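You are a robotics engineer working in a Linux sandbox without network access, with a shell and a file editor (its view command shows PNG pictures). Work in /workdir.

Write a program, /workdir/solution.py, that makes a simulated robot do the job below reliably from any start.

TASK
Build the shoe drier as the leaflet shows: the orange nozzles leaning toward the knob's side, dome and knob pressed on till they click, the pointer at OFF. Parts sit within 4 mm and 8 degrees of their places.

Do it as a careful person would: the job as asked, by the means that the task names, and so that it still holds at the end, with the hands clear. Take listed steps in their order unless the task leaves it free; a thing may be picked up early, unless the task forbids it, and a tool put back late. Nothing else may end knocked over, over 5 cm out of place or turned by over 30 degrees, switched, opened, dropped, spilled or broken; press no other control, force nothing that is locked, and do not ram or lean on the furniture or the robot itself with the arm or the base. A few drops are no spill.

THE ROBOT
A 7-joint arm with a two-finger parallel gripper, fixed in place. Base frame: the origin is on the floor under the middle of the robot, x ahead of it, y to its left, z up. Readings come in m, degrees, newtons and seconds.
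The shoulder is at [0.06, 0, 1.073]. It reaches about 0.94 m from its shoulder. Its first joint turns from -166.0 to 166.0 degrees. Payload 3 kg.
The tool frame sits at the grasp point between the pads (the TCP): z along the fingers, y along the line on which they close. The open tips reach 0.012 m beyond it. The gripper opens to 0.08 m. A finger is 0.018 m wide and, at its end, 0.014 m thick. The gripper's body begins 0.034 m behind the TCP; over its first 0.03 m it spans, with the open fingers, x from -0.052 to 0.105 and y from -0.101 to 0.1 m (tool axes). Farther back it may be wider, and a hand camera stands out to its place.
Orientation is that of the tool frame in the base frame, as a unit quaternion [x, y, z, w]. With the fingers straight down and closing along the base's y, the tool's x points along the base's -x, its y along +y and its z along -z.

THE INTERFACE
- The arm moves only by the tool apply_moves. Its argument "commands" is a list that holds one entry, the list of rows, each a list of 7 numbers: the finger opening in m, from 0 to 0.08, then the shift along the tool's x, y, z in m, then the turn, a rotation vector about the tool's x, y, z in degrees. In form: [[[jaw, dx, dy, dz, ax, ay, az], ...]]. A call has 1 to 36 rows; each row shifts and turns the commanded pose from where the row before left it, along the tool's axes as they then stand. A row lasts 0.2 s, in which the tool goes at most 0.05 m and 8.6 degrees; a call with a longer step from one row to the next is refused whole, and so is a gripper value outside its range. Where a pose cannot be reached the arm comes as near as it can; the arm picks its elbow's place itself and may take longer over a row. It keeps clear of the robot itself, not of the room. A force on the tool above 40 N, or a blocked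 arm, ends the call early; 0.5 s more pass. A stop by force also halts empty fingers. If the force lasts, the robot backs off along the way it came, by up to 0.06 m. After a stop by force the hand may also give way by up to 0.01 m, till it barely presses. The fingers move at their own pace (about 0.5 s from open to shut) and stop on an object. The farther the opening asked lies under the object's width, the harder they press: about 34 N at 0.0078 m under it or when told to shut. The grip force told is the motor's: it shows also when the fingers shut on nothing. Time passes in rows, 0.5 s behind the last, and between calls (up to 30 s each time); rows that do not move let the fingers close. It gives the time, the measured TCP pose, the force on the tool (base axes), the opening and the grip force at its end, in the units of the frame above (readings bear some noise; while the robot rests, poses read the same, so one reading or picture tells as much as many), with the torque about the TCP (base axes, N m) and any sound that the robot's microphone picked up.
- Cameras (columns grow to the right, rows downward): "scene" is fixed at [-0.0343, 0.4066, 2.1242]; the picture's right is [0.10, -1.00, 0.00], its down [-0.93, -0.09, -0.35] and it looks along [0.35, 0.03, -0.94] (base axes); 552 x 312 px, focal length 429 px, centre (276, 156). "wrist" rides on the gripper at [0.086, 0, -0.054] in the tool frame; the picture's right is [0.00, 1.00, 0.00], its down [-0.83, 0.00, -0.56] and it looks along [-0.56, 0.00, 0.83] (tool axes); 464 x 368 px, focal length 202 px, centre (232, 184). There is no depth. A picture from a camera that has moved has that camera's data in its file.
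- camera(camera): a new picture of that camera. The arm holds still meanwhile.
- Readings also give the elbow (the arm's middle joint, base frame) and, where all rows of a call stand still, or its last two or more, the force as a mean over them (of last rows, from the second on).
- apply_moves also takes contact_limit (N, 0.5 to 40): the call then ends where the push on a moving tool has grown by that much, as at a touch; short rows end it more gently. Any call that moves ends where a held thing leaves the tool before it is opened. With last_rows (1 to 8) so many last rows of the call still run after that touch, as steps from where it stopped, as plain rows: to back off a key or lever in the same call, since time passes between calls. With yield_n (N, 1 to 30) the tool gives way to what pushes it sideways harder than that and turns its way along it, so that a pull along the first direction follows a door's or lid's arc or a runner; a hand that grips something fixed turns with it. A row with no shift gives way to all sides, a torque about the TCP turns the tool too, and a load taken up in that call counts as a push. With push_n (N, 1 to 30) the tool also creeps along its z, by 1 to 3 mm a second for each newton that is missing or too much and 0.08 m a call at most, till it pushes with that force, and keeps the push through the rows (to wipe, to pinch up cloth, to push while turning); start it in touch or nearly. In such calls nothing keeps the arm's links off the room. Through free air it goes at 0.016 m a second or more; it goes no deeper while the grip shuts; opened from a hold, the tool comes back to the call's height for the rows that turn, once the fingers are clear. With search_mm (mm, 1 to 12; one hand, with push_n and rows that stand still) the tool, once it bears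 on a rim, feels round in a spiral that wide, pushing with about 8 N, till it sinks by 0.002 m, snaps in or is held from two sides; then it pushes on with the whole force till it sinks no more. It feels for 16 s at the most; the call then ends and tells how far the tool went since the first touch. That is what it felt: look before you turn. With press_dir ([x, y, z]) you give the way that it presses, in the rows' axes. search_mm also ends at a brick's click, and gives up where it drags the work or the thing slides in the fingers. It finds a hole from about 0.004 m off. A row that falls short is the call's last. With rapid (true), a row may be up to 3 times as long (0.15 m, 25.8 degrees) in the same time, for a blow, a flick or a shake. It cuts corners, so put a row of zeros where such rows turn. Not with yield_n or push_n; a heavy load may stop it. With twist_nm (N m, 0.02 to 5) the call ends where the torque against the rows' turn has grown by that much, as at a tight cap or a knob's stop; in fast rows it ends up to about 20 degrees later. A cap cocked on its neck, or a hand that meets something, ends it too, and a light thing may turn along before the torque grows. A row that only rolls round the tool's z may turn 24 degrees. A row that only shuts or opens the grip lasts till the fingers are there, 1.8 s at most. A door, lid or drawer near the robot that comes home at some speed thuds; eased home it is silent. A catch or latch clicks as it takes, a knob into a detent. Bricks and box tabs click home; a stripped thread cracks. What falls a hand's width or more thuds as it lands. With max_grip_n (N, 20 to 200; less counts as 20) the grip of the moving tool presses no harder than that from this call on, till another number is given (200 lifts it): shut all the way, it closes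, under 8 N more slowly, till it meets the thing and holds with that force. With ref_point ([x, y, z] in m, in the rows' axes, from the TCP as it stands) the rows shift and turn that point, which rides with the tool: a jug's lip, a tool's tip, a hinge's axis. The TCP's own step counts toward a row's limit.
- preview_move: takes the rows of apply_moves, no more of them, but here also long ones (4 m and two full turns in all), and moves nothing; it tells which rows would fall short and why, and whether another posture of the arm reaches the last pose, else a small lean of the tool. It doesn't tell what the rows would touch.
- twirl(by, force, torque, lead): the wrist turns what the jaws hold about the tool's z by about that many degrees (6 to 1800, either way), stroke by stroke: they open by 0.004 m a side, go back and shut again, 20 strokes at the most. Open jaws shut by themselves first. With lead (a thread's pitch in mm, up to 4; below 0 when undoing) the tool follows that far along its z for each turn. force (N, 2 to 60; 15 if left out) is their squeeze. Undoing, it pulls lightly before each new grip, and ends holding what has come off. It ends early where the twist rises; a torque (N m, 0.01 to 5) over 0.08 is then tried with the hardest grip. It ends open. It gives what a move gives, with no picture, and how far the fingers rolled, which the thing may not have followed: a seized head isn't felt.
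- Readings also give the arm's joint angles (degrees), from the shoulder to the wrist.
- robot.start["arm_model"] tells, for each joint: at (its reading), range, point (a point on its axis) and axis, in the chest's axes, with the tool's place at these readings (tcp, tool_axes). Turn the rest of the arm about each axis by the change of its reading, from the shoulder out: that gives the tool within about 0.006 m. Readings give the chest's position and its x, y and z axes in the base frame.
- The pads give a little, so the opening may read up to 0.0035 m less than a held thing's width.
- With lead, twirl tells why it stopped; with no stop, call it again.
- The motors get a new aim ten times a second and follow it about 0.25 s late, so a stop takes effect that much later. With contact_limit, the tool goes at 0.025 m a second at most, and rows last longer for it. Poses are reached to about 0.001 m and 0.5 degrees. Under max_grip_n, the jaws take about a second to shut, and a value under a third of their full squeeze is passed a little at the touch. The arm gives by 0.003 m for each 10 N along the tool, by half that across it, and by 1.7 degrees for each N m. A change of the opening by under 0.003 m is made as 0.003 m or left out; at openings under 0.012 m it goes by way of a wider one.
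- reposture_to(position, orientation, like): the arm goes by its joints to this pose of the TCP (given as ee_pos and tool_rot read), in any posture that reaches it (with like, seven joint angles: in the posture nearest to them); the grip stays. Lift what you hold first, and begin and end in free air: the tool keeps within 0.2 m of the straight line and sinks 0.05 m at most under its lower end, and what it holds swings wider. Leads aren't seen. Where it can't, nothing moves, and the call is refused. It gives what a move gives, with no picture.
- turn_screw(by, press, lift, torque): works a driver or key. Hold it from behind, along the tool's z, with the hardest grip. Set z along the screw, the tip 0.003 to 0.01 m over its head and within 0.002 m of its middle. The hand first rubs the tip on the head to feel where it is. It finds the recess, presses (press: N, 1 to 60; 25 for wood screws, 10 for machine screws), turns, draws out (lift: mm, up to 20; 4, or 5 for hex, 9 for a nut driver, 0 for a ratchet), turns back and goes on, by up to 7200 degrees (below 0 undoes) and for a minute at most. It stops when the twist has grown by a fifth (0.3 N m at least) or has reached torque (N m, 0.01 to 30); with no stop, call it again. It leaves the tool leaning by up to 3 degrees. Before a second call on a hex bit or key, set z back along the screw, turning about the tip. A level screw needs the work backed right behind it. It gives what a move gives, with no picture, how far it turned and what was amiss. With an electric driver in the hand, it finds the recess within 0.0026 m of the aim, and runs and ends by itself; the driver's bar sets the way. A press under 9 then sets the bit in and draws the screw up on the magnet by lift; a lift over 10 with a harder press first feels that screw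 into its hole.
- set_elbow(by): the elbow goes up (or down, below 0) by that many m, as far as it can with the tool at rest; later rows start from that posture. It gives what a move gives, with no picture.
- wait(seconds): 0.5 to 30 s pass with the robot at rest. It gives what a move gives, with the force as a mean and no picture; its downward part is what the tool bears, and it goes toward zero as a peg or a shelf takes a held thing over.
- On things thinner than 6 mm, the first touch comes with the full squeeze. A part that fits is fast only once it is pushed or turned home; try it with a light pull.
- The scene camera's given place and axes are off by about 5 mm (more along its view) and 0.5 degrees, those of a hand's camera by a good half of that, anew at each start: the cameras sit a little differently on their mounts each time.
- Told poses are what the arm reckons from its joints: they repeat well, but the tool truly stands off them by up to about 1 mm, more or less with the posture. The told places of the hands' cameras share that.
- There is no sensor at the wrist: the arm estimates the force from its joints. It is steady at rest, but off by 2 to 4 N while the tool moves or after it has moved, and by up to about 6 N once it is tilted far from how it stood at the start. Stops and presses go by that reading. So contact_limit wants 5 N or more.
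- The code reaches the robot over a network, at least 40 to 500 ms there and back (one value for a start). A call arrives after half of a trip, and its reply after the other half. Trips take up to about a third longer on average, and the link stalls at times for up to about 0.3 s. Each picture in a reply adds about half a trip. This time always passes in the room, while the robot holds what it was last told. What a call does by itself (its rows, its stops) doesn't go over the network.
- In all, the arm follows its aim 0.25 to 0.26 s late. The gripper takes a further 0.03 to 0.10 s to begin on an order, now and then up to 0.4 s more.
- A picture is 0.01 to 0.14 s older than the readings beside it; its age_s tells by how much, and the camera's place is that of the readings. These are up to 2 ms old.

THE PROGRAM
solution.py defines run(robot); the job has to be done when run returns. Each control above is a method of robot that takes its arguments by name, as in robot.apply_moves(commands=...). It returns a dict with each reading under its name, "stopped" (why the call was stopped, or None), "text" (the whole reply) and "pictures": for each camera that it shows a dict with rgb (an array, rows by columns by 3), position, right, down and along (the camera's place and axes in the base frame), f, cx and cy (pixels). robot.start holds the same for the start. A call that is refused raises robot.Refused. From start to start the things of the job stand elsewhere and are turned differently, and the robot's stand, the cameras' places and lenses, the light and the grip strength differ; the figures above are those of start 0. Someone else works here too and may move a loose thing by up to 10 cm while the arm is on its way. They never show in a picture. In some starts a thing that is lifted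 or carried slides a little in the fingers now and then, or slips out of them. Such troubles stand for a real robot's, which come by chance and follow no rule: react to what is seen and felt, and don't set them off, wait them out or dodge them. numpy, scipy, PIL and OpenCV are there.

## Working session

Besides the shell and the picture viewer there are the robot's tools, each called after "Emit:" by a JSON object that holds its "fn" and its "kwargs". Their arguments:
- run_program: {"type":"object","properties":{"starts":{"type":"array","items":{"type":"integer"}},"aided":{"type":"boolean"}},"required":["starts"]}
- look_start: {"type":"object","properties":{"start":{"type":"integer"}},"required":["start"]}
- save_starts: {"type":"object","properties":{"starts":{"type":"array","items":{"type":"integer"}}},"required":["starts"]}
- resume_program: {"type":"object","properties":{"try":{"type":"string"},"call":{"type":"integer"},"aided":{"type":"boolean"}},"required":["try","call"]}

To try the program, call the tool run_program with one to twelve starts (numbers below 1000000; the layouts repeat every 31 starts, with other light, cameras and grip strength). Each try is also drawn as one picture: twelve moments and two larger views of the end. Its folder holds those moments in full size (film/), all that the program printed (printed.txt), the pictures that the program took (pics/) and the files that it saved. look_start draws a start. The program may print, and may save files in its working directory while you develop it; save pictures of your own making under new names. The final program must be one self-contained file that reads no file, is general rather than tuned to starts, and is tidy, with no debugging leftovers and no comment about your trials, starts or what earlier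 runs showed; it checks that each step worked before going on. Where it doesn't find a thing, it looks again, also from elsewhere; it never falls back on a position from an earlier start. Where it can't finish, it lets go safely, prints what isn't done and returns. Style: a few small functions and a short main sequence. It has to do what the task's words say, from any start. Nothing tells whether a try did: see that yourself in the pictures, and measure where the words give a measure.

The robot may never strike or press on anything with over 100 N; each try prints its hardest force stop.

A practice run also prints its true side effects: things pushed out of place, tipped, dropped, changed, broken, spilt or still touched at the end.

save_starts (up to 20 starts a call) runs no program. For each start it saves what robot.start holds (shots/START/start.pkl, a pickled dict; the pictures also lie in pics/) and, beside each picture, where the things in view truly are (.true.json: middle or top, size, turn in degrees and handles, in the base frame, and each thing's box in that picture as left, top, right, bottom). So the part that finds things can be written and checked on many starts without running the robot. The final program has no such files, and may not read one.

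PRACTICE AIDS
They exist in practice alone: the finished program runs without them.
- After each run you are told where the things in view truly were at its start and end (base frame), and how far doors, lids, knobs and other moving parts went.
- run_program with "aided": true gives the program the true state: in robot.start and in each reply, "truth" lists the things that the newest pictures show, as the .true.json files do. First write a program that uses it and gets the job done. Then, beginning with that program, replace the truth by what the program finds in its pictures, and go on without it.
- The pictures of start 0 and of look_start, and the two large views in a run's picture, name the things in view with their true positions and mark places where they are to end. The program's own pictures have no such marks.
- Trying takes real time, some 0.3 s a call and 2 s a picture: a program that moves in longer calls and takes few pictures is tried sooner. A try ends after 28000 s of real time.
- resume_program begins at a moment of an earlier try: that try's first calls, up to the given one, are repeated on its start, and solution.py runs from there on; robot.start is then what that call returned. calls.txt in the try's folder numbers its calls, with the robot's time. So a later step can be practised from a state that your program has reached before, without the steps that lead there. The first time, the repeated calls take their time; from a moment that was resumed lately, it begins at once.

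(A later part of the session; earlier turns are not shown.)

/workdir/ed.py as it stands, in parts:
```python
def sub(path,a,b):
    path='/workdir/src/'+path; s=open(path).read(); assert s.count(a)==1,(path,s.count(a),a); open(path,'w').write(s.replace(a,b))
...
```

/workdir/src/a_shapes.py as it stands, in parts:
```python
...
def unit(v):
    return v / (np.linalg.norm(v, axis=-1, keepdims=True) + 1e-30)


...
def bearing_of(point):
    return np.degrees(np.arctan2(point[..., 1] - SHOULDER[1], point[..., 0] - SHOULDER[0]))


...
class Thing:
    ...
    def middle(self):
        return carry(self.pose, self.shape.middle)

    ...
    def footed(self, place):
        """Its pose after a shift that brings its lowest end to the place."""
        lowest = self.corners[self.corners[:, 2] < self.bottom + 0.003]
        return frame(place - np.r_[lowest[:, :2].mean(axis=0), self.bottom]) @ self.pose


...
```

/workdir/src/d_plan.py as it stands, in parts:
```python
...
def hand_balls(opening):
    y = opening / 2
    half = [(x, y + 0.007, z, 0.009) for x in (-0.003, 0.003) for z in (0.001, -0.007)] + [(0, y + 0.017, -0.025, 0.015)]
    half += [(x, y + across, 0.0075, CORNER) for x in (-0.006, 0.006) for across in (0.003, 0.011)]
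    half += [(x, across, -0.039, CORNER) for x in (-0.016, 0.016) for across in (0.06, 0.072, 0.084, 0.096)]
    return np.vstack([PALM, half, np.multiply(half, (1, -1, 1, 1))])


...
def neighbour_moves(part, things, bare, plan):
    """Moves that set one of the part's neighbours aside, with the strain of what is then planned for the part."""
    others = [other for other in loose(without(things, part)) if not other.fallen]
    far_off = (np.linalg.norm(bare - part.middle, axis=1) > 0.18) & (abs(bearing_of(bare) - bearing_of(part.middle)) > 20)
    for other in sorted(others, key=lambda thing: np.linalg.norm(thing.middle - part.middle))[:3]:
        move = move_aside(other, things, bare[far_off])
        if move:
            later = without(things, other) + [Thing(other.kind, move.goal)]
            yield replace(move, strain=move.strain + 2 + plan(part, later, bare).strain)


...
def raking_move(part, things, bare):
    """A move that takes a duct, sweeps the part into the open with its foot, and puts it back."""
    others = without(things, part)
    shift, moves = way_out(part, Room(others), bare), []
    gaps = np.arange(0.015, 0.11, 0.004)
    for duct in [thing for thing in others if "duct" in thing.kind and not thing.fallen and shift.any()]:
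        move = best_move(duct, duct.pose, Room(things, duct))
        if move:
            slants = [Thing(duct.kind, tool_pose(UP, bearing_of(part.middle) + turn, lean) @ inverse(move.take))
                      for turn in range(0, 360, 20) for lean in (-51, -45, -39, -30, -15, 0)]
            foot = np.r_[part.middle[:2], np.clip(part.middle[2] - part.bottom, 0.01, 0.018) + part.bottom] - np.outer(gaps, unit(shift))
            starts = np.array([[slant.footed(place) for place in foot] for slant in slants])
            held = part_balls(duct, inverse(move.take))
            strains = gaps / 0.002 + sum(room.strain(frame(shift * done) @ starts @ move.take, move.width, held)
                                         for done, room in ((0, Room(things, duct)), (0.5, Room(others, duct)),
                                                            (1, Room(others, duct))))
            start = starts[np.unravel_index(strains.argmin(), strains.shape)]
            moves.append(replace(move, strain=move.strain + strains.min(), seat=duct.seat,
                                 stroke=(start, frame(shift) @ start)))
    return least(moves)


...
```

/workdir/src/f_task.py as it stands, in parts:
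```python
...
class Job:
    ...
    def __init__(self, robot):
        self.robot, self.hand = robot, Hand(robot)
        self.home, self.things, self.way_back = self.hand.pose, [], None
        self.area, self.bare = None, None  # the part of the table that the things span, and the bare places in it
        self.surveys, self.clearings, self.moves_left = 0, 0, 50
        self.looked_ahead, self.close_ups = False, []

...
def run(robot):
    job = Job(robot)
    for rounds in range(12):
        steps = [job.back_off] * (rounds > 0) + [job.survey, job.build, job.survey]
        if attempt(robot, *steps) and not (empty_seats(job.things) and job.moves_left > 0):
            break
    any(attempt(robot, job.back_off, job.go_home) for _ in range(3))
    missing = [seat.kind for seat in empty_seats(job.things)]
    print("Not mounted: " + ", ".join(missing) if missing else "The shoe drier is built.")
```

```bash
cd /workdir && cat src/dev_suffix.py; cat lg.py; cat ed.py
```

```text
# ================= development instrumentation
import pickle, time, traceback
LOG = open('log.txt', 'w')
SHOTS = []
def say(*a):
    LOG.write(' '.join(str(x) for x in a) + '\n'); LOG.flush()
def mm(v): return np.round(np.asarray(v) * 1000, 1).tolist()
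def pp(p): return f'{mm(p[:3,3])} y{yaw_of(p):.1f} t{np.degrees(np.arccos(np.clip(p[2,2],-1,1))):.1f}'
def dd(a, b):
    return f'd{mm(b[:3,3]-a[:3,3])} r{np.round(turn_of(b@inverse(a)),1).tolist()}'
JOB = []; TRUE = []
class Spy:
    def __init__(s, r): s.r = r; s.start = r.start; s.Refused = r.Refused; s.n = 0; s.last = r.start
    def __getattr__(s, name):
        def call(**k):
            s.n += 1
            try: rep = getattr(s.r, name)(**k)
            except s.r.Refused as e:
                say('   REFUSED', name, e, np.round(k.get('like', []), 0), s.last['joint angles']); raise
            if name == 'camera' and k['camera'] == 'scene': say(f'   #{s.n} scene')
            elif name == 'camera':
                j = JOB[0]; c = dict(rep['pictures'][k['camera']])
                c.update(tool=j.hand.pose, w=j.hand.width, offset=j.hand.camera.offset, colour=j.hand.camera.table_colour, truth=rep.get('truth'), name=TAG[-1], call=s.n,
                         things=[(t.kind, t.pose, SEATS.index(t.seat) if t.seat else None, t is j.hand.part) for t in j.things])
                c['rgb'] = cv2.imencode('.png', np.asarray(c['rgb']))[1]
                say(f'   #{s.n} shot {len(SHOTS)}'); SHOTS.append(c)
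                for t in c['truth'] or []:
                    if t['name'] in ('shoe drier leaflet',): continue
                    old = [x for x in TRUE if x[0] == t['name']]; h = j.hand.pose[:3, 3]
                    d = min([np.linalg.norm(np.subtract(x[1], t['centre'])) for x in old] + [9])
                    near = np.linalg.norm(np.subtract(t['centre'], h)[:2]) < .03
                    if d > .003 and not near and not TAG[-1].startswith('survey') or (d > .003 and TAG[-1].startswith('survey') and len(SHOTS) > 9) or (t['tilt'] > 3 and d > .001): say('  TRUTH', t['name'], t['centre'], t['yaw'], 'tilt', t['tilt'], 'd%.3f' % d, 'held' if near else '')
                    if d > .001: TRUE.append((t['name'], t['centre']))
            else:
                s.last = rep
                opt = {a: b for a, b in k.items() if a in ('contact_limit', 'push_n')}
                st = rep['stopped'] or ''
                if 'changed by as much' in st: st = 'CL'
                say(f'   #{s.n} {name[:3]} t{rep["t"]} {mm(rep["ee_pos"])} F{rep["force"]} w{rep["grip_width"]}', opt or '', rep.get('heard') or '', st[:200],
                    rep['joint angles'] if name[:3] == 'rep' else '', [x[:200] for x in rep['text'].split('\n') if x.startswith('the tool')] if 'search_mm' in k else '', [x for x in rep['text'].split('\n') if 'short' in x or 'could not' in x] or '')
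            return rep
        return call
TAG = ['']
def wrap(cls, name, show=None):
    f = getattr(cls, name)
    def g(self, *a, **k):
        what = next((x.kind if hasattr(x, 'kind') else x.part.kind for x in a if hasattr(x, 'kind') or getattr(x, 'part', None) is not None), '')
        TAG.append(f'{name} {what}'); say(' ' * (len(TAG) - 2) + '>', name, what)
        try:
            r = f(self, *a, **k)
            if show: say('  =', name, show(self, r, *a))
            return r
        except Trouble as e:
            say('  !!', name, e); raise
        finally: TAG.pop()
    setattr(cls, name, g)
wrap(Job, 'survey', lambda s, r: '; '.join(f'{t.kind} {pp(t.pose)}' for t in s.things if not t.seat) + f' | cam {mm(s.hand.camera.offset[:3,3])} {np.round(turn_of(s.hand.camera.offset),2)} bare {len(s.bare)}')
wrap(Job, 'approach', lambda s, r, m: f'{r} strain {m.strain:.1f} lean {np.degrees(np.arcsin((m.part.pose@m.take)[2,0])):.0f} w {m.width:.4f}' + (' FALLEN' if m.part.fallen else '') + (f' RAKE {pp(m.stroke[0])} {pp(m.stroke[1])}' if m.stroke else ''))
wrap(Job, 'insert', lambda s, r, m, g, *a: f'{r} clicked {s.hand.clicked} {dd(g, twin(m.part.kind, m.part.pose, g))}')
wrap(Job, 'sits', lambda s, r, p: f'{r} {dd(s.base.pose@p.seat.place, twin(p.kind, p.pose, s.base.pose@p.seat.place))}')
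for n in ('mount', 'inspect', 'line_up', 'set_down', 'back_off', 'take', 'next_move', 'rake'): wrap(Job, n)
for n in ('wriggle', 'search'): wrap(Hand, n)
QUIET = [0]
_mg = Job.measure_grip
def _measure_grip(self):
    view = self.hand.look(); p = self.hand.part.pose; QUIET[0] = 9; t0 = time.process_time()
    try: _mg(self)
    finally: QUIET[0] = 0
    say('     grip', dd(p, twin(self.hand.part.kind, self.hand.part.pose, p)), 'a%.2f' % _agree(self.hand.part, [view], self.things), 'MULTI' if time.process_time() - t0 > .6 else '')
Job.measure_grip = _measure_grip
_best, _agree = best_fit, agreement
def best_fit(kind, poses, *a, **k):
    r = _best(kind, poses, *a, **k)
    if QUIET[0] < 3: say('     fit', kind, dd(poses[0], r[1]), 'a%.2f' % r[0])
    return r
_settle = settle
def settle(kind, poses, views, others):
    r = _settle(kind, poses, views, others)
    if not TAG[-1].startswith('survey'): say('     settle', kind, 'a%.2f' % r[0], dd(poses[0], twin(kind, r[1].pose, poses[0])))
    return r
_init = Job.__init__
def _new(self, robot): _init(self, robot); JOB.append(self)
Job.__init__ = _new
_run = run
def run(robot):
    t0 = time.time(); spy = Spy(robot)
    try: _run(spy)
    except Exception: say(traceback.format_exc()); print(traceback.format_exc()[-600:])
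    finally:
        pickle.dump(SHOTS, open('shots.pkl', 'wb')); say('end', spy.last['t'], 'real', round(time.time() - t0), 'cpu', round(time.process_time()), spy.last.get('stops so far'))
"""lg.py RUNPREFIX : short digest of the logs"""
import sys,glob,re
for f in sorted(glob.glob(f'/workdir/runs/{sys.argv[1]}*/log.txt')):
    out=[]; cur=''; lows=[]; aside=[]
    L=open(f).read().split('\n')
    for i,l in enumerate(L):
        s=l.strip()
        if s.startswith('> approach'): cur=s[11:]
        if s.startswith('> set_down'): aside.append(s[11:])
        if s.startswith('!!') and not L[i-1].strip().startswith('!!'): out.append(f'[{i}] '+s)
        if s.startswith('TRUTH') and 'd9.000' not in s and not ('held' in s and int(re.search(r'tilt (\d+)',s)[1])<8): out.append(f'[{i}] '+s[:120])
        if s.startswith(('REFUSED','Traceback','end','DROP')): out.append(f'[{i}] '+s[:170])
        if 'MULTI' in s: out.append(f'[{i}] {cur} '+s)
        if s.startswith(('= insert False','= sits False','= approach False')) or 'FALLEN' in s: out.append(f'[{i}] {cur} '+s[:75])
        if s.startswith(('> wriggle','> search')): out.append(f'[{i}] {cur} '+s)
        if s.startswith('= insert True') and cur in('dome','knob') and 'clicked False' in s: out.append(f'[{i}] {cur} NOCLICK '+s[:70])
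        if s.startswith('#') and re.search('passed its limit|blocked|short|could not|thud|pop|crack',s): out.append(f'[{i}] {cur} '+s[:230])
        a=re.search(r' a(0\.\d\d)',s)
        if a and float(a[1])<.42: lows.append(f'{i}:{s.split(" d[")[0].split(" a0")[0]} {a[1]}')
    print('==',f.split('/')[-2],'aside:',','.join(aside)); print('\n'.join('  '+o for o in out[:int(sys.argv[2]) if len(sys.argv)>2 else 25]))
    if lows: print('  low:',', '.join(lows[:10]))
def sub(path,a,b):
    path='/workdir/src/'+path; s=open(path).read(); assert s.count(a)==1,(path,s.count(a),a); open(path,'w').write(s.replace(a,b))
def cut(path,a,b,new):
    "replaces from a up to (not including) b; b=None: to the end"
    path='/workdir/src/'+path; s=open(path).read(); assert s.count(a)==1,(path,s.count(a),a); i=s.index(a); j=len(s) if b is None else s.index(b,i+1)
    open(path,'w').write(s[:i]+new+s[j:])
```

```bash
cd /workdir && cp -r src src_v6 && python - <<'E'
from ed import sub
sub('d_plan.py','''    half = [(x, y + 0.007, z, 0.009) for x in (-0.003, 0.003) for z in (0.001, -0.007)] + [(0, y + 0.017, -0.025, 0.015)]
    half += [(x, y + across''','''    half = [(0, y + 0.017, -0.025, 0.015)]
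    half += [(x, y + 0.007, z, 0.009) for x in (-0.003, 0.003) for z in (0.001, -0.007)]
    half += [(x, y + across''')
sub('d_plan.py','''    far_off = (np.linalg.norm(bare - part.middle, axis=1) > 0.18) & (abs(bearing_of(bare) - bearing_of(part.middle)) > 20)
''','''    far_off = np.linalg.norm(bare - part.middle, axis=1) > 0.18
    far_off &= abs(bearing_of(bare) - bearing_of(part.middle)) > 20
''')
sub('d_plan.py','''    gaps = np.arange(0.015, 0.11, 0.004)
''','''    gaps = np.arange(0.015, 0.11, 0.004)
    flank = np.r_[part.middle[:2], part.bottom + np.clip(part.middle[2] - part.bottom, 0.01, 0.018)]
''')
sub('d_plan.py','''            foot = np.r_[part.middle[:2], np.clip(part.middle[2] - part.bottom, 0.01, 0.018) + part.bottom] - np.outer(gaps, unit(shift))
            starts = np.array([[slant.footed(place) for place in foot] for slant in slants])
''','''            starts = np.array([[slant.footed(flank - gap * unit(shift)) for gap in gaps] for slant in slants])
''')
sub('f_task.py','self.moves_left = 0, 0, 50','self.moves_left = 0, 0, 60')
sub('f_task.py','for rounds in range(12)','for rounds in range(15)')
E
awk 'length>120{print FILENAME": "FNR": "length}' src/[a-f]_*.py; python mk.py; cat src/a_shapes.py
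```

```text
1741 lines
"""Builds the shoe drier.

The wrist camera surveys the table, and models of the parts are fitted to the edges in its
pictures. Each part is then gripped, measured in the hand, set on its seat and checked.
Lengths are in metres and angles in degrees, unless a name or a comment says otherwise.
"""
import contextlib
import functools
import itertools
from dataclasses import dataclass, replace

import cv2
import numpy as np
from scipy import ndimage
from scipy.spatial import Delaunay, cKDTree
from scipy.spatial.transform import Rotation

TABLE = 0.74
SHOULDER = np.array([0.06, 0.0, 1.073])
UP = np.array([0.0, 0.0, 1.0])
HANDY_BEARING = 110  # farther round, the arm swings its elbow out


class Trouble(Exception):
    """A step did not go as planned."""


# ---------------------------------------------------------------- poses

def unit(v):
    return v / (np.linalg.norm(v, axis=-1, keepdims=True) + 1e-30)


def dot(a, b):
    return np.sum(a * b, axis=-1)


def cross2(a, b):
    return a[..., 0] * b[..., 1] - a[..., 1] * b[..., 0]


def frame(position=(0, 0, 0), turn=(0, 0, 0)):
    """A 4 x 4 pose from a position and a rotation vector."""
    pose = np.eye(4)
    pose[:3, :3] = Rotation.from_rotvec(np.radians(turn)).as_matrix()
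    pose[:3, 3] = position
    return pose


def upright(x, y, z, yaw=0.0):
    return frame((x, y, z), (0, 0, yaw))


def inverse(pose):
    return np.linalg.inv(pose)


def carry(pose, points):
    return points @ pose[:3, :3].T + pose[:3, 3]


def raised(pose, height):
    return frame(height * UP) @ pose


def turn_of(pose):
    return np.degrees(Rotation.from_matrix(pose[:3, :3]).as_rotvec())


def yaw_of(pose):
    return np.degrees(np.arctan2(pose[1, 0], pose[0, 0]))


def close(pose, other, distance, angle):
    step = inverse(pose) @ other
    return np.linalg.norm(step[:3, 3]) < distance and np.linalg.norm(turn_of(step)) < angle


def bearing_of(point):
    return np.degrees(np.arctan2(point[..., 1] - SHOULDER[1], point[..., 0] - SHOULDER[0]))


def reach_of(point):
    return np.linalg.norm((point - SHOULDER)[..., :2], axis=-1)


def around_robot(bearing, reach, height):
    return carry(upright(*SHOULDER[:2], height, bearing), np.array([reach, 0, 0]))


def tool_pose(position, heading, lean=0.0):
    """The tool with its camera facing the heading and its fingers leaning that way."""
    return upright(*position, heading) @ frame(turn=(0, 180 - lean, 0))


# ---------------------------------------------------------------- shapes
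# A shape is a set of lofts through rounded rectangles, in millimetres:
# (height, half length, half width, corner radius, centre x, centre y).

def rings(section, profile, at=(0, 0)):
    """The section, grown by each (height, offset) of the profile."""
    return [(z, *np.add(section, grow), *at) for z, grow in profile]


def solid(loft):
    def cap(ring):
        return (ring[0], *np.multiply(ring[1:4], 0.01), *ring[4:])
    return [cap(loft[0]), *loft, cap(loft[-1])]


def hollow(loft):
    return [*loft, loft[0]]


def puck(radius, height, foot, top, at=(0, 0), z=0):
    profile = [(z, -foot), (z + foot, 0), (z + height - top, 0), (z + height, -top)]
    return solid(rings([radius] * 3, profile, at))


def tube(section, height, wall, bevel, at=(0, 0), z=0):
    profile = [(z, -bevel), (z + bevel, 0), (z + height - bevel, 0), (z + height, -bevel),
               (z + height, -wall), (z, -wall)]
    return hollow(rings(section, profile, at))


def socket(section, height, at):
    return solid(rings(section, [(55, 0), (54.5 + height, 0), (55 + height, -0.5)], at))


def nozzle(*sections):
    return solid([(z, a, b, r, 0, y) for z, a, b, r, y in sections])


class Shape:
    """A triangle mesh with its edges, and points spread over its surface."""

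    def __init__(self, *lofts, facets=5):
        around = 4 * facets + 4
        angle = np.concatenate([np.linspace(k, k + 1, facets + 1) for k in range(4)]) * np.pi / 2
        corner = np.repeat([(1, 1), (-1, 1), (-1, -1), (1, -1)], facets + 1, axis=0)
        vertices, faces = [], []
        for loft in lofts:
            first, bands = around * len(vertices), len(loft) - 1
            closed = loft[0] == loft[-1]
            for z, a, b, r, x, y in loft[:bands + (not closed)]:
                r = min(r, 0.999 * a, 0.999 * b)
                xy = corner * (a - r, b - r) + r * np.c_[np.cos(angle), np.sin(angle)] + (x, y)
                vertices.append(np.c_[xy, np.full(around, z)] / 1000)
            band, i = np.divmod(np.arange(bands * around), around)
            low, high, j = band * around, (band + 1) % (bands + (not closed)) * around, (i + 1) % around
            faces += [first + np.c_[low + i, low + j, high + j], first + np.c_[low + i, high + j, high + i]]
        self.vertices, self.faces = np.vstack(vertices), np.vstack(faces)
        owner = {(f[k - 1], f[k]): n for n, f in enumerate(self.faces.tolist()) for k in range(3)}
        self.edges = np.array([(a, b, n, owner[b, a]) for (a, b), n in owner.items() if (b, a) in owner])
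        p, q, r = self.vertices[self.faces.T]
        self.normals = unit(np.cross(q - p, r - p))
        a, b, left, right = self.edges.T
        self.creases = (dot(self.normals[left], self.normals[right]) < 0.64) & (a < b)
        self.skin, self.height = self.spread(0.005), self.vertices[:, 2].max()
        self.middle = (self.vertices.min(axis=0) + self.vertices.max(axis=0)) / 2

    def spread(self, spacing):
        points = []
        for p, q, r in self.vertices[self.faces]:
            s, t = np.meshgrid(*(np.linspace(0, 1, 2 + int(np.linalg.norm(e) / spacing)) for e in (q - p, r - q)))
            points.append(p + s.reshape(-1, 1) * (q - p + t.reshape(-1, 1) * (r - q)))
        points = np.vstack(points)
        return points[np.unique(np.round(points / spacing), axis=0, return_index=True)[1]]


BIG_SOCKETS = [(-60, 34), (60, 34)]
GLOVE_SOCKETS = [(-120, -55), (120, -55)]
RING, SHAFT = (-45, -52), (45, -52)

SHAPES = {
    "base": Shape(solid(rings((149.5, 89.5, 5), [(8, 0), (51.2, 0), (55, -3.8)])),
                  *(socket((16.4, 20.4, 12.3), 23.5, at) for at in BIG_SOCKETS),
                  *(socket((15.4, 12.4, 10.4), 23, at) for at in GLOVE_SOCKETS),
                  tube([22.4] * 3, 12, 3.9, 0.5, RING, 55),
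                  puck(6.9, 1.5, 0.1, 0.1, SHAFT, 55), puck(2.7, 11.4, 0.1, 0.1, SHAFT, 55)),
    "plug": Shape(puck(17.95, 31.1, 1.5, 1.6), facets=8),
    "dome": Shape(puck(26.05, 37.3, 0.3, 3.3), facets=8),
    "knob": Shape(puck(15, 20, 0.2, 1.7), solid(rings((1.35, 6.3, 0.1), [(20, 0), (20.1, 0)], (0, 7.1))), facets=8),
    "collar": Shape(hollow(rings((16.9, 20.9, 12.6), [(0, 0), (0, 25.1), (8.4, 28), (8.4, 24.9), (2.6, 21.9),
                                                      (2.6, 3.2), (22, 3.2), (22, 0)]))),
    "long duct": Shape(tube((13, 17, 8.4), 159.6, 2.7, 1.3)),
    "short duct": Shape(tube((12.1, 9, 7), 99.6, 2.7, 1.3)),
    "shoe nozzle": Shape(nozzle((0, 16.4, 20.6, 12.8, 0), (21.3, 16.4, 20.6, 12.8, 0), (32.2, 17.1, 21.2, 13.1, -2.4),
                                (45.4, 17.4, 21.4, 14.9, -10.4), (55.8, 15.1, 19.2, 10.9, -21),
                                (61.5, 9.4, 12.5, 6, -31.3))),
    "glove nozzle": Shape(nozzle((0, 15.6, 12.5, 10.6, 0), (18.1, 15.6, 12.5, 10.6, 0), (29.1, 21.7, 10.8, 8.8, 0),
                                 (35.4, 25, 10, 7.6, 0), (55.7, 25, 10, 8.2, 0), (65.3, 20, 7.9, 6.6, 0),
                                 (69.3, 10.2, 4.6, 2.6, 0))),
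    "leaflet": Shape(solid([(0, 210, 96.5, 1, 0, 0), (265, 210, 2, 1, 0, 52)]), facets=1),
}


@dataclass(eq=False)
class Thing:
    kind: str
    pose: np.ndarray
    seat: object = None

    @property
    def shape(self):
        return SHAPES[self.kind]

    @property
    def corners(self):
        return carry(self.pose, self.shape.vertices)

    @property
    def middle(self):
        return carry(self.pose, self.shape.middle)

    @property
    def bottom(self):
        return self.corners[:, 2].min()

    @property
    def tilt(self):
        return np.degrees(np.arccos(np.clip(self.pose[2, 2], -1, 1)))

    @property
    def fallen(self):
        return self.tilt > 45

    def flipped(self):
        """Its pose with its ends exchanged."""
        return self.pose @ frame(self.shape.height * UP, (180, 0, 0))

    def straightened(self):
        """Its pose when stood exactly upright."""
        return upright(*self.middle[:2], self.bottom, yaw_of(self.pose)) @ frame(-self.shape.middle * (1, 1, 0))

    def spun(self, yaw):
        """Its pose after a turn about the vertical through its middle."""
        return upright(*self.middle, yaw) @ frame(-self.middle) @ self.pose

    def resting(self, place):
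        """Its pose after a shift that brings its middle over the place, and its lowest point down to it."""
        return frame(place - np.r_[self.middle[:2], self.bottom]) @ self.pose

    def footed(self, place):
        """Its pose after a shift that brings its lowest end to the place."""
        lowest = self.corners[self.corners[:, 2] < self.bottom + 0.003]
        return frame(place - np.r_[lowest[:, :2].mean(axis=0), self.bottom]) @ self.pose


def without(things, thing):
    return [other for other in things if other is not thing]


def loose(things, kinds=None):
    """The parts of these kinds, or of any kind, that are not on a seat."""
    return [thing for thing in things if thing.kind in (kinds or [seat.kind for seat in SEATS]) and not thing.seat]


@dataclass(eq=False)
class Seat:
    kind: str
    place: np.ndarray  # in the base's frame


LEAFLET_STEPS = [("plug", [RING], 55), ("dome", [RING], 55), ("knob", [SHAFT], 57), ("collar", BIG_SOCKETS, 55),
                 ("long duct", BIG_SOCKETS, 55), ("shoe nozzle", BIG_SOCKETS, 193.4),
                 ("short duct", GLOVE_SOCKETS, 55), ("glove nozzle", GLOVE_SOCKETS, 137)]
SEATS = [Seat(kind, frame(np.r_[at, height] / 1000)) for kind, places, height in LEAFLET_STEPS for at in places]


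def assembly(pose, seats):
    """The base at this pose, followed by the parts on these seats."""
    return [Thing("base", pose)] + [Thing(seat.kind, pose @ seat.place, seat) for seat in seats]
```

Emit:
{"fn": "run_program", "kwargs": {"starts": [153,147,129,128,149,151,124,125,126,127,130,131], "aided": true}}

```text
start 153: the program ran to its end; ended at 617 s after 370 calls; force stops 0; side effects: none; picture: runs/040_start153/film.png
truly, at the start (base frame, m): drier base middle [0.457, 0.477, 0.779], turned -39.0 degrees; cedar plug middle [0.557, 0.635, 0.755], turned 99.0 degrees; drip collar middle [0.215, 0.586, 0.751], turned 9.0 degrees; long air duct middle [0.501, 0.683, 0.82], turned -180.0 degrees; shoe nozzle middle [0.655, 0.269, 0.771], turned 172.0 degrees; short air duct middle [0.766, 0.386, 0.79], turned -23.0 degrees; glove nozzle middle [0.611, 0.205, 0.775], turned 166.0 degrees; drip collar middle [0.09, 0.693, 0.751], turned -108.0 degrees; long air duct middle [0.453, 0.831, 0.82], turned 169.0 degrees; shoe nozzle middle [0.682, 0.091, 0.771], turned 106.0 degrees; short air duct middle [0.769, 0.264, 0.79], turned -85.0 degrees; glove nozzle middle [0.552, 0.097, 0.775], turned 170.0 degrees; vent dome middle [0.368, 0.341, 0.758], turned -121.0 degrees; timer knob middle [0.483, 0.235, 0.75], turned 14.0 degrees
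truly, at the end (base frame, m): drier base middle [0.456, 0.476, 0.779], turned -39.0 degrees; drip collar middle [0.431, 0.541, 0.806], turned -39.0 degrees; long air duct middle [0.524, 0.465, 0.875], turned 141.0 degrees; shoe nozzle middle [0.517, 0.456, 0.964], turned -37.0 degrees; short air duct middle [0.515, 0.358, 0.845], turned 140.0 degrees; glove nozzle middle [0.515, 0.358, 0.912], turned -39.0 degrees; drip collar middle [0.525, 0.465, 0.806], turned -39.0 degrees; long air duct middle [0.431, 0.54, 0.875], turned -38.0 degrees; shoe nozzle middle [0.423, 0.531, 0.964], turned -39.0 degrees; short air duct middle [0.329, 0.508, 0.845], turned 141.0 degrees; glove nozzle middle [0.328, 0.509, 0.912], turned 140.0 degrees; vent dome middle [0.389, 0.464, 0.814], turned 171.0 degrees; timer knob middle [0.459, 0.407, 0.807], turned -39.0 degrees
The shoe drier is built.

start 147: the program ran to its end; ended at 651 s after 386 calls; force stops 0; side effects: none; picture: runs/040_start147/film.png
truly, at the start (base frame, m): drier base middle [0.63, 0.491, 0.779], turned 133.0 degrees; cedar plug middle [0.402, 0.749, 0.755], turned -87.0 degrees; drip collar middle [0.23, 0.526, 0.751], turned -27.0 degrees; long air duct middle [0.352, 0.797, 0.82], turned -29.0 degrees; shoe nozzle middle [0.594, 0.326, 0.771], turned -149.0 degrees; short air duct middle [0.776, 0.318, 0.79], turned -61.0 degrees; glove nozzle middle [0.565, 0.141, 0.775], turned 119.0 degrees; drip collar middle [0.254, 0.706, 0.751], turned 153.0 degrees; long air duct middle [0.478, 0.326, 0.82], turned -59.0 degrees; shoe nozzle middle [0.701, 0.25, 0.771], turned -124.0 degrees; short air duct middle [0.771, 0.206, 0.79], turned -29.0 degrees; glove nozzle middle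 [0.666, 0.17, 0.775], turned 74.0 degrees; vent dome middle [0.333, 0.376, 0.758], turned -25.0 degrees; timer knob middle [0.512, 0.364, 0.75], turned -40.0 degrees
truly, at the end (base frame, m): drier base middle [0.631, 0.491, 0.779], turned 133.0 degrees; drip collar middle [0.647, 0.424, 0.806], turned -47.0 degrees; long air duct middle [0.565, 0.512, 0.875], turned -47.0 degrees; shoe nozzle middle [0.655, 0.432, 0.964], turned 133.0 degrees; glove nozzle middle [0.59, 0.617, 0.912], turned -49.0 degrees; drip collar middle [0.565, 0.512, 0.806], turned -47.0 degrees; long air duct middle [0.646, 0.424, 0.875], turned -47.0 degrees; shoe nozzle middle [0.574, 0.52, 0.964], turned 132.0 degrees; short air duct middle [0.59, 0.617, 0.845], turned 133.0 degrees; glove nozzle middle [0.753, 0.44, 0.912], turned -46.0 degrees; vent dome middle [0.699, 0.493, 0.814], turned 51.0 degrees; timer knob middle [0.638, 0.56, 0.807], turned 133.0 degrees
The shoe drier is built.

start 129: the program ran to its end; ended at 690 s after 388 calls; force stops 0; side effects: none; picture: runs/040_start129/film.png
truly, at the start (base frame, m): drier base middle [0.204, 0.603, 0.779], turned 0.0 degrees; cedar plug middle [0.221, 0.408, 0.755], turned -6.0 degrees; drip collar middle [-0.055, 0.524, 0.751], turned -172.0 degrees; long air duct middle [0.167, 0.758, 0.82], turned 80.0 degrees; shoe nozzle middle [0.349, 0.46, 0.771], turned -72.0 degrees; short air duct middle [0.472, 0.672, 0.79], turned -7.0 degrees; glove nozzle middle [0.469, 0.45, 0.775], turned 136.0 degrees; drip collar middle [-0.235, 0.453, 0.751], turned 13.0 degrees; long air duct middle [-0.075, 0.83, 0.82], turned -129.0 degrees; shoe nozzle middle [0.481, 0.557, 0.771], turned 107.0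 degrees; short air duct middle [0.524, 0.771, 0.79], turned 34.0 degrees; glove nozzle middle [0.563, 0.522, 0.775], turned 44.0 degrees; vent dome middle [0.138, 0.444, 0.758], turned -171.0 degrees; timer knob middle [0.418, 0.384, 0.75], turned 144.0 degrees
truly, at the end (base frame, m): drier base middle [0.204, 0.603, 0.779], turned 0.0 degrees; drip collar middle [0.144, 0.637, 0.806], turned -180.0 degrees; long air duct middle [0.144, 0.637, 0.875], turned -1.0 degrees; shoe nozzle middle [0.144, 0.625, 0.964], turned -1.0 degrees; short air duct middle [0.324, 0.548, 0.845], turned -179.0 degrees; glove nozzle middle [0.084, 0.547, 0.912], turned 1.0 degrees; drip collar middle [0.263, 0.637, 0.806], turned 180.0 degrees; long air duct middle [0.264, 0.637, 0.875], turned -180.0 degrees; shoe nozzle middle [0.264, 0.625, 0.964], turned 0.0 degrees; glove nozzle middle [0.324, 0.548, 0.912], turned -1.0 degrees; vent dome middle [0.159, 0.551, 0.814], turned 113.0 degrees; timer knob middle [0.249, 0.551, 0.807], turned 2.0 degrees
The shoe drier is built.

start 128: the program ran to its end; ended at 689 s after 379 calls; force stops 0; side effects: none; picture: runs/040_start128/film.png
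truly, at the start (base frame, m): drier base middle [0.456, 0.499, 0.779], turned -134.0 degrees; cedar plug middle [0.478, 0.212, 0.755], turned 100.0 degrees; drip collar middle [0.269, 0.555, 0.751], turned 121.0 degrees; long air duct middle [0.363, 0.844, 0.82], turned 163.0 degrees; shoe nozzle middle [0.53, 0.339, 0.771], turned 88.0 degrees; short air duct middle [0.584, 0.297, 0.79], turned -63.0 degrees; glove nozzle middle [0.556, 0.164, 0.775], turned 15.0 degrees; drip collar middle [0.206, 0.752, 0.751], turned -42.0 degrees; long air duct middle [0.375, 0.642, 0.82], turned -43.0 degrees; shoe nozzle middle [0.629, 0.25, 0.771], turned -58.0 degrees; short air duct middle [0.754, 0.206, 0.79], turned -39.0 degrees; glove nozzle middle [0.598, 0.109, 0.775], turned -10.0 degrees; vent dome middle [0.154, 0.499, 0.758], turned 167.0 degrees; timer knob middle [0.388, 0.278, 0.75], turned -23.0 degrees
truly, at the end (base frame, m): drier base middle [0.456, 0.498, 0.779], turned -134.0 degrees; drip collar middle [0.44, 0.432, 0.806], turned -134.0 degrees; long air duct middle [0.522, 0.518, 0.875], turned -134.0 degrees; shoe nozzle middle [0.514, 0.526, 0.964], turned -133.0 degrees; glove nozzle middle [0.334, 0.45, 0.912], turned -134.0 degrees; drip collar middle [0.523, 0.518, 0.806], turned -134.0 degrees; long air duct middle [0.439, 0.432, 0.875], turned 46.0 degrees; shoe nozzle middle [0.431, 0.44, 0.964], turned -134.0 degrees; short air duct middle [0.499, 0.623, 0.845], turned 46.0 degrees; glove nozzle middle [0.499, 0.623, 0.912], turned -134.0 degrees; vent dome middle [0.45, 0.567, 0.814], turned -37.0 degrees; timer knob middle [0.387, 0.502, 0.807], turned -135.0 degrees
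The shoe drier is built.

start 149: the program ran to its end; ended at 879 s after 437 calls; force stops 0; side effects: none; picture: runs/040_start149/film.png
truly, at the start (base frame, m): drier base middle [0.469, 0.466, 0.779], turned 123.0 degrees; cedar plug middle [0.235, 0.614, 0.755], turned 146.0 degrees; drip collar middle [0.281, 0.791, 0.751], turned -27.0 degrees; long air duct middle [0.444, 0.809, 0.82], turned 44.0 degrees; shoe nozzle middle [0.629, 0.267, 0.771], turned -127.0 degrees; short air duct middle [0.698, 0.384, 0.79], turned -33.0 degrees; glove nozzle middle [0.415, 0.207, 0.775], turned -71.0 degrees; drip collar middle [0.135, 0.694, 0.751], turned -164.0 degrees; long air duct middle [0.154, 0.542, 0.82], turned -98.0 degrees; shoe nozzle middle [0.657, 0.152, 0.771], turned 48.0 degrees; short air duct middle [0.755, 0.231, 0.79], turned -42.0 degrees; glove nozzle middle [0.513, 0.207, 0.775], turned -168.0 degrees; vent dome middle [0.213, 0.487, 0.758], turned -33.0 degrees; timer knob middle [0.342, 0.309, 0.75], turned -74.0 degrees
truly, at the end (base frame, m): drier base middle [0.469, 0.466, 0.779], turned 123.0 degrees; drip collar middle [0.407, 0.497, 0.806], turned -57.0 degrees; long air duct middle [0.473, 0.397, 0.875], turned 124.0 degrees; shoe nozzle middle [0.416, 0.504, 0.964], turned 124.0 degrees; short air duct middle [0.449, 0.596, 0.845], turned -57.0 degrees; glove nozzle middle [0.449, 0.596, 0.912], turned -57.0 degrees; drip collar middle [0.474, 0.397, 0.806], turned -57.0 degrees; long air duct middle [0.407, 0.497, 0.875], turned -56.0 degrees; shoe nozzle middle [0.483, 0.403, 0.964], turned 125.0 degrees; short air duct middle [0.58, 0.395, 0.845], turned -57.0 degrees; glove nozzle middle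 [0.58, 0.396, 0.912], turned -57.0 degrees; vent dome middle [0.537, 0.456, 0.814], turned -5.0 degrees
Trouble: no dome was found that can be taken
Trouble: the collar slipped out of the fingers
The shoe drier is built.

start 151: the program ran to its end; ended at 1484 s after 729 calls; force stops 0; side effects: none; picture: runs/040_start151/film.png
truly, at the start (base frame, m): drier base middle [0.561, 0.381, 0.779], turned -44.0 degrees; cedar plug middle [0.529, 0.166, 0.755], turned -124.0 degrees; drip collar middle [0.407, 0.552, 0.751], turned -117.0 degrees; long air duct middle [0.698, 0.491, 0.82], turned 25.0 degrees; shoe nozzle middle [0.683, 0.228, 0.771], turned -66.0 degrees; short air duct middle [0.778, 0.255, 0.79], turned -58.0 degrees; glove nozzle middle [0.638, 0.164, 0.775], turned -19.0 degrees; drip collar middle [0.31, 0.72, 0.751], turned 137.0 degrees; long air duct middle [0.422, 0.715, 0.82], turned -120.0 degrees; shoe nozzle middle [0.788, 0.179, 0.771], turned 120.0 degrees; short air duct middle [0.895, 0.318, 0.79], turned -41.0 degrees; glove nozzle middle [0.68, 0.054, 0.775], turned 139.0 degrees; vent dome middle [0.309, 0.47, 0.758], turned -125.0 degrees; timer knob middle [0.412, 0.34, 0.75], turned 55.0 degrees
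truly, at the end (base frame, m): drier base middle [0.56, 0.381, 0.779], turned -44.0 degrees; drip collar middle [0.541, 0.448, 0.806], turned -44.0 degrees; long air duct middle [0.541, 0.447, 0.875], turned 136.0 degrees; shoe nozzle middle [0.618, 0.355, 0.964], turned -46.0 degrees; short air duct middle [0.608, 0.258, 0.845], turned -44.0 degrees; glove nozzle middle [0.436, 0.425, 0.912], turned -45.0 degrees; drip collar middle [0.627, 0.364, 0.806], turned -45.0 degrees; long air duct middle [0.627, 0.363, 0.875], turned -45.0 degrees; shoe nozzle middle [0.533, 0.438, 0.964], turned -43.0 degrees; short air duct middle [0.436, 0.425, 0.845], turned 136.0 degrees; glove nozzle middle [0.607, 0.258, 0.912], turned -44.0 degrees; vent dome middle [0.492, 0.375, 0.814], turned -21.0 degrees; timer knob middle [0.556, 0.312, 0.807], turned -40.0 degrees
Trouble: the shoe nozzle slipped out of the fingers
Trouble: the shoe nozzle is not where it was
Trouble: the shoe nozzle slipped out of the fingers
Trouble: the shoe nozzle is not where it was
Trouble: the glove nozzle slipped out of the fingers
The shoe drier is built.

start 124: the program ran to its end; ended at 1060 s after 581 calls; force stops 0; side effects: none; picture: runs/040_start124/film.png
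truly, at the start (base frame, m): drier base middle [0.561, 0.499, 0.779], turned -134.0 degrees; cedar plug middle [0.579, 0.34, 0.755], turned 134.0 degrees; drip collar middle [0.307, 0.573, 0.751], turned -167.0 degrees; long air duct middle [0.381, 0.301, 0.82], turned 48.0 degrees; shoe nozzle middle [0.702, 0.281, 0.771], turned -8.0 degrees; short air duct middle [0.63, 0.304, 0.79], turned -33.0 degrees; glove nozzle middle [0.465, 0.292, 0.775], turned -15.0 degrees; drip collar middle [0.265, 0.762, 0.751], turned 132.0 degrees; long air duct middle [0.095, 0.718, 0.82], turned -72.0 degrees; shoe nozzle middle [0.635, 0.157, 0.771], turned 100.0 degrees; short air duct middle [0.775, 0.472, 0.79], turned -47.0 degrees; glove nozzle middle [0.7, 0.106, 0.775], turned 24.0 degrees; vent dome middle [0.198, 0.488, 0.758], turned 150.0 degrees; timer knob middle [0.596, 0.257, 0.75], turned -137.0 degrees
truly, at the end (base frame, m): drier base middle [0.561, 0.499, 0.779], turned -134.0 degrees; drip collar middle [0.544, 0.432, 0.806], turned 46.0 degrees; long air duct middle [0.543, 0.432, 0.875], turned -133.0 degrees; shoe nozzle middle [0.534, 0.44, 0.964], turned -133.0 degrees; short air duct middle [0.438, 0.452, 0.845], turned 44.0 degrees; glove nozzle middle [0.605, 0.623, 0.912], turned 45.0 degrees; drip collar middle [0.628, 0.518, 0.806], turned -134.0 degrees; long air duct middle [0.627, 0.518, 0.875], turned 46.0 degrees; shoe nozzle middle [0.618, 0.526, 0.964], turned -134.0 degrees; short air duct middle [0.605, 0.623, 0.845], turned -135.0 degrees; glove nozzle middle [0.438, 0.452, 0.912], turned -136.0 degrees; vent dome middle [0.555, 0.567, 0.814], turned 164.0 degrees; timer knob middle [0.492, 0.503, 0.807], turned -133.0 degrees
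Trouble: the plug slipped out of the fingers
Trouble: the knob is not where it was
Trouble: the collar slipped out of the fingers
Trouble: the collar slipped out of the fingers
Trouble: the glove nozzle slipped out of the fingers
The shoe drier is built.

start 125: the program ran to its end; ended at 748 s after 370 calls; force stops 0; side effects: none; picture: runs/040_start125/film.png
truly, at the start (base frame, m): drier base middle [0.547, 0.499, 0.779], turned 106.0 degrees; cedar plug middle [0.393, 0.362, 0.755], turned -75.0 degrees; drip collar middle [0.24, 0.541, 0.751], turned 145.0 degrees; long air duct middle [0.448, 0.731, 0.82], turned 96.0 degrees; shoe nozzle middle [0.696, 0.284, 0.771], turned -44.0 degrees; short air duct middle [0.788, 0.329, 0.79], turned -65.0 degrees; glove nozzle middle [0.51, 0.259, 0.775], turned 180.0 degrees; drip collar middle [0.268, 0.721, 0.751], turned 47.0 degrees; long air duct middle [0.378, 0.758, 0.82], turned 116.0 degrees; shoe nozzle middle [0.595, 0.187, 0.771], turned -138.0 degrees; short air duct middle [0.87, 0.374, 0.79], turned -51.0 degrees; glove nozzle middle [0.614, 0.245, 0.775], turned 121.0 degrees; vent dome middle [0.294, 0.416, 0.758], turned -53.0 degrees; timer knob middle [0.448, 0.31, 0.75], turned -84.0 degrees
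truly, at the end (base frame, m): drier base middle [0.547, 0.499, 0.779], turned 106.0 degrees; drip collar middle [0.531, 0.432, 0.806], turned -74.0 degrees; long air duct middle [0.498, 0.547, 0.875], turned 106.0 degrees; shoe nozzle middle [0.543, 0.435, 0.964], turned 106.0 degrees; short air duct middle [0.567, 0.63, 0.845], turned -74.0 degrees; glove nozzle middle [0.567, 0.63, 0.912], turned 105.0 degrees; drip collar middle [0.498, 0.547, 0.806], turned 105.0 degrees; long air duct middle [0.531, 0.432, 0.875], turned 106.0 degrees; shoe nozzle middle [0.509, 0.551, 0.964], turned 106.0 degrees; short air duct middle [0.633, 0.399, 0.845], turned -74.0 degrees; glove nozzle middle [0.633, 0.399, 0.912], turned 106.0 degrees; vent dome middle [0.61, 0.47, 0.814], turned -158.0 degrees; timer knob middle [0.585, 0.557, 0.807], turned 106.0 degrees
The shoe drier is built.

start 126: the program ran to its end; ended at 882 s after 493 calls; force stops 0; side effects: none; picture: runs/040_start126/film.png
truly, at the start (base frame, m): drier base middle [0.493, 0.55, 0.779], turned 57.0 degrees; cedar plug middle [0.29, 0.432, 0.755], turned 58.0 degrees; drip collar middle [0.32, 0.834, 0.751], turned 98.0 degrees; long air duct middle [0.284, 0.64, 0.82], turned -98.0 degrees; shoe nozzle middle [0.392, 0.324, 0.771], turned -159.0 degrees; short air duct middle [0.661, 0.333, 0.79], turned -15.0 degrees; glove nozzle middle [0.544, 0.32, 0.775], turned -51.0 degrees; drip collar middle [0.088, 0.703, 0.751], turned -36.0 degrees; long air duct middle [0.384, 0.684, 0.82], turned -158.0 degrees; shoe nozzle middle [0.601, 0.404, 0.771], turned 108.0 degrees; short air duct middle [0.694, 0.524, 0.79], turned -48.0 degrees; glove nozzle middle [0.64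, 0.269, 0.775], turned -104.0 degrees; vent dome middle [0.21, 0.559, 0.758], turned -95.0 degrees; timer knob middle [0.491, 0.25, 0.75], turned 108.0 degrees
truly, at the end (base frame, m): drier base middle [0.493, 0.55, 0.779], turned 57.0 degrees; drip collar middle [0.497, 0.619, 0.806], turned 57.0 degrees; long air duct middle [0.432, 0.518, 0.875], turned -122.0 degrees; shoe nozzle middle [0.443, 0.511, 0.964], turned 58.0 degrees; short air duct middle [0.475, 0.419, 0.845], turned -123.0 degrees; glove nozzle middle [0.605, 0.621, 0.912], turned 57.0 degrees; drip collar middle [0.432, 0.518, 0.806], turned -123.0 degrees; long air duct middle [0.497, 0.619, 0.875], turned -122.0 degrees; shoe nozzle middle [0.507, 0.612, 0.964], turned 57.0 degrees; short air duct middle [0.605, 0.621, 0.845], turned 57.0 degrees; glove nozzle middle [0.475, 0.419, 0.912], turned -123.0 degrees; vent dome middle [0.513, 0.484, 0.814], turned -40.0 degrees; timer knob middle [0.561, 0.56, 0.807], turned 50.0 degrees
Trouble: the plug is not where it was
Trouble: the collar slipped out of the fingers
The shoe drier is built.

start 127: the program ran to its end; ended at 691 s after 410 calls; force stops 1, the hardest at 40 N; side effects: none; picture: runs/040_start127/film.png
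truly, at the start (base frame, m): drier base middle [0.452, 0.515, 0.779], turned 130.0 degrees; cedar plug middle [0.263, 0.491, 0.755], turned -52.0 degrees; drip collar middle [0.292, 0.695, 0.751], turned 152.0 degrees; long air duct middle [0.029, 0.704, 0.82], turned -152.0 degrees; shoe nozzle middle [0.629, 0.354, 0.771], turned 91.0 degrees; short air duct middle [0.686, 0.582, 0.79], turned -69.0 degrees; glove nozzle middle [0.42, 0.28, 0.775], turned 83.0 degrees; drip collar middle [0.111, 0.807, 0.751], turned -77.0 degrees; long air duct middle [0.406, 0.81, 0.82], turned -61.0 degrees; shoe nozzle middle [0.559, 0.245, 0.771], turned -136.0 degrees; short air duct middle [0.762, 0.447, 0.79], turned -55.0 degrees; glove nozzle middle [0.577, 0.153, 0.775], turned 17.0 degrees; vent dome middle [0.158, 0.623, 0.758], turned -138.0 degrees; timer knob middle [0.368, 0.4, 0.75], turned 164.0 degrees
truly, at the end (base frame, m): drier base middle [0.452, 0.515, 0.779], turned 130.0 degrees; drip collar middle [0.465, 0.447, 0.806], turned -50.0 degrees; long air duct middle [0.465, 0.447, 0.875], turned -50.0 degrees; shoe nozzle middle [0.396, 0.547, 0.964], turned 130.0 degrees; glove nozzle middle [0.571, 0.459, 0.912], turned 133.0 degrees; drip collar middle [0.388, 0.539, 0.806], turned 129.0 degrees; long air duct middle [0.387, 0.539, 0.875], turned -50.0 degrees; shoe nozzle middle [0.474, 0.455, 0.964], turned 130.0 degrees; short air duct middle [0.417, 0.642, 0.845], turned 131.0 degrees; glove nozzle middle [0.417, 0.642, 0.912], turned 129.0 degrees; vent dome middle [0.521, 0.514, 0.814], turned 144.0 degrees; timer knob middle [0.463, 0.583, 0.807], turned 128.0 degrees
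The shoe drier is built.

start 130: the program ran to its end; ended at 689 s after 374 calls; force stops 0; side effects: none; picture: runs/040_start130/film.png
truly, at the start (base frame, m): drier base middle [0.594, 0.447, 0.779], turned 33.0 degrees; cedar plug middle [0.288, 0.471, 0.755], turned 133.0 degrees; drip collar middle [0.265, 0.571, 0.751], turned 38.0 degrees; long air duct middle [0.234, 0.813, 0.82], turned 103.0 degrees; shoe nozzle middle [0.712, 0.214, 0.771], turned -47.0 degrees; short air duct middle [0.807, 0.393, 0.79], turned -27.0 degrees; glove nozzle middle [0.504, 0.218, 0.775], turned 25.0 degrees; drip collar middle [0.328, 0.704, 0.751], turned 13.0 degrees; long air duct middle [0.516, 0.615, 0.82], turned -80.0 degrees; shoe nozzle middle [0.733, 0.067, 0.771], turned -20.0 degrees; short air duct middle [0.78, 0.328, 0.79], turned -19.0 degrees; glove nozzle middle [0.779, 0.205, 0.775], turned -119.0 degrees; vent dome middle [0.349, 0.384, 0.758], turned 52.0 degrees; timer knob middle [0.396, 0.285, 0.75], turned 51.0 degrees
truly, at the end (base frame, m): drier base middle [0.593, 0.447, 0.779], turned 33.0 degrees; drip collar middle [0.525, 0.444, 0.806], turned 32.0 degrees; long air duct middle [0.626, 0.508, 0.875], turned -147.0 degrees; shoe nozzle middle [0.632, 0.498, 0.964], turned 34.0 degrees; short air duct middle [0.522, 0.336, 0.845], turned -145.0 degrees; glove nozzle middle [0.724, 0.465, 0.912], turned -148.0 degrees; drip collar middle [0.626, 0.508, 0.806], turned -147.0 degrees; long air duct middle [0.525, 0.443, 0.875], turned -147.0 degrees; shoe nozzle middle [0.531, 0.434, 0.964], turned 33.0 degrees; glove nozzle middle [0.522, 0.336, 0.912], turned -145.0 degrees; vent dome middle [0.584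, 0.379, 0.814], turned 84.0 degrees; timer knob middle [0.659, 0.427, 0.807], turned 31.0 degrees
The shoe drier is built.

start 131: the program ran to its end; ended at 756 s after 413 calls; force stops 0; side effects: none; picture: runs/040_start131/film.png
truly, at the start (base frame, m): drier base middle [0.474, 0.423, 0.779], turned -38.0 degrees; cedar plug middle [0.248, 0.36, 0.755], turned 175.0 degrees; drip collar middle [0.271, 0.593, 0.751], turned -40.0 degrees; long air duct middle [0.366, 0.688, 0.82], turned 65.0 degrees; shoe nozzle middle [0.572, 0.198, 0.771], turned -71.0 degrees; short air duct middle [0.671, 0.472, 0.79], turned -20.0 degrees; glove nozzle middle [0.402, 0.205, 0.775], turned -66.0 degrees; drip collar middle [0.174, 0.739, 0.751], turned -60.0 degrees; long air duct middle [0.301, 0.735, 0.82], turned 45.0 degrees; shoe nozzle middle [0.71, 0.216, 0.771], turned -150.0 degrees; short air duct middle [0.62, 0.261, 0.79], turned -47.0 degrees; glove nozzle middle [0.625, 0.143, 0.775], turned -170.0 degrees; vent dome middle [0.177, 0.492, 0.758], turned -57.0 degrees; timer knob middle [0.363, 0.267, 0.75], turned 82.0 degrees
truly, at the end (base frame, m): drier base middle [0.474, 0.423, 0.779], turned -38.0 degrees; drip collar middle [0.448, 0.487, 0.806], turned -38.0 degrees; long air duct middle [0.448, 0.487, 0.875], turned -38.0 degrees; shoe nozzle middle [0.535, 0.404, 0.964], turned -37.0 degrees; short air duct middle [0.534, 0.305, 0.845], turned -38.0 degrees; glove nozzle middle [0.534, 0.305, 0.912], turned 144.0 degrees; drip collar middle [0.542, 0.412, 0.806], turned -38.0 degrees; long air duct middle [0.542, 0.413, 0.875], turned -37.0 degrees; shoe nozzle middle [0.44, 0.477, 0.964], turned -39.0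 degrees; short air duct middle [0.345, 0.454, 0.845], turned 143.0 degrees; glove nozzle middle [0.345, 0.454, 0.912], turned 141.0 degrees; vent dome middle [0.406, 0.41, 0.814], turned 62.0 degrees; timer knob middle [0.477, 0.354, 0.807], turned -35.0 degrees
Trouble: the short duct slipped out of the fingers
The shoe drier is built.
```

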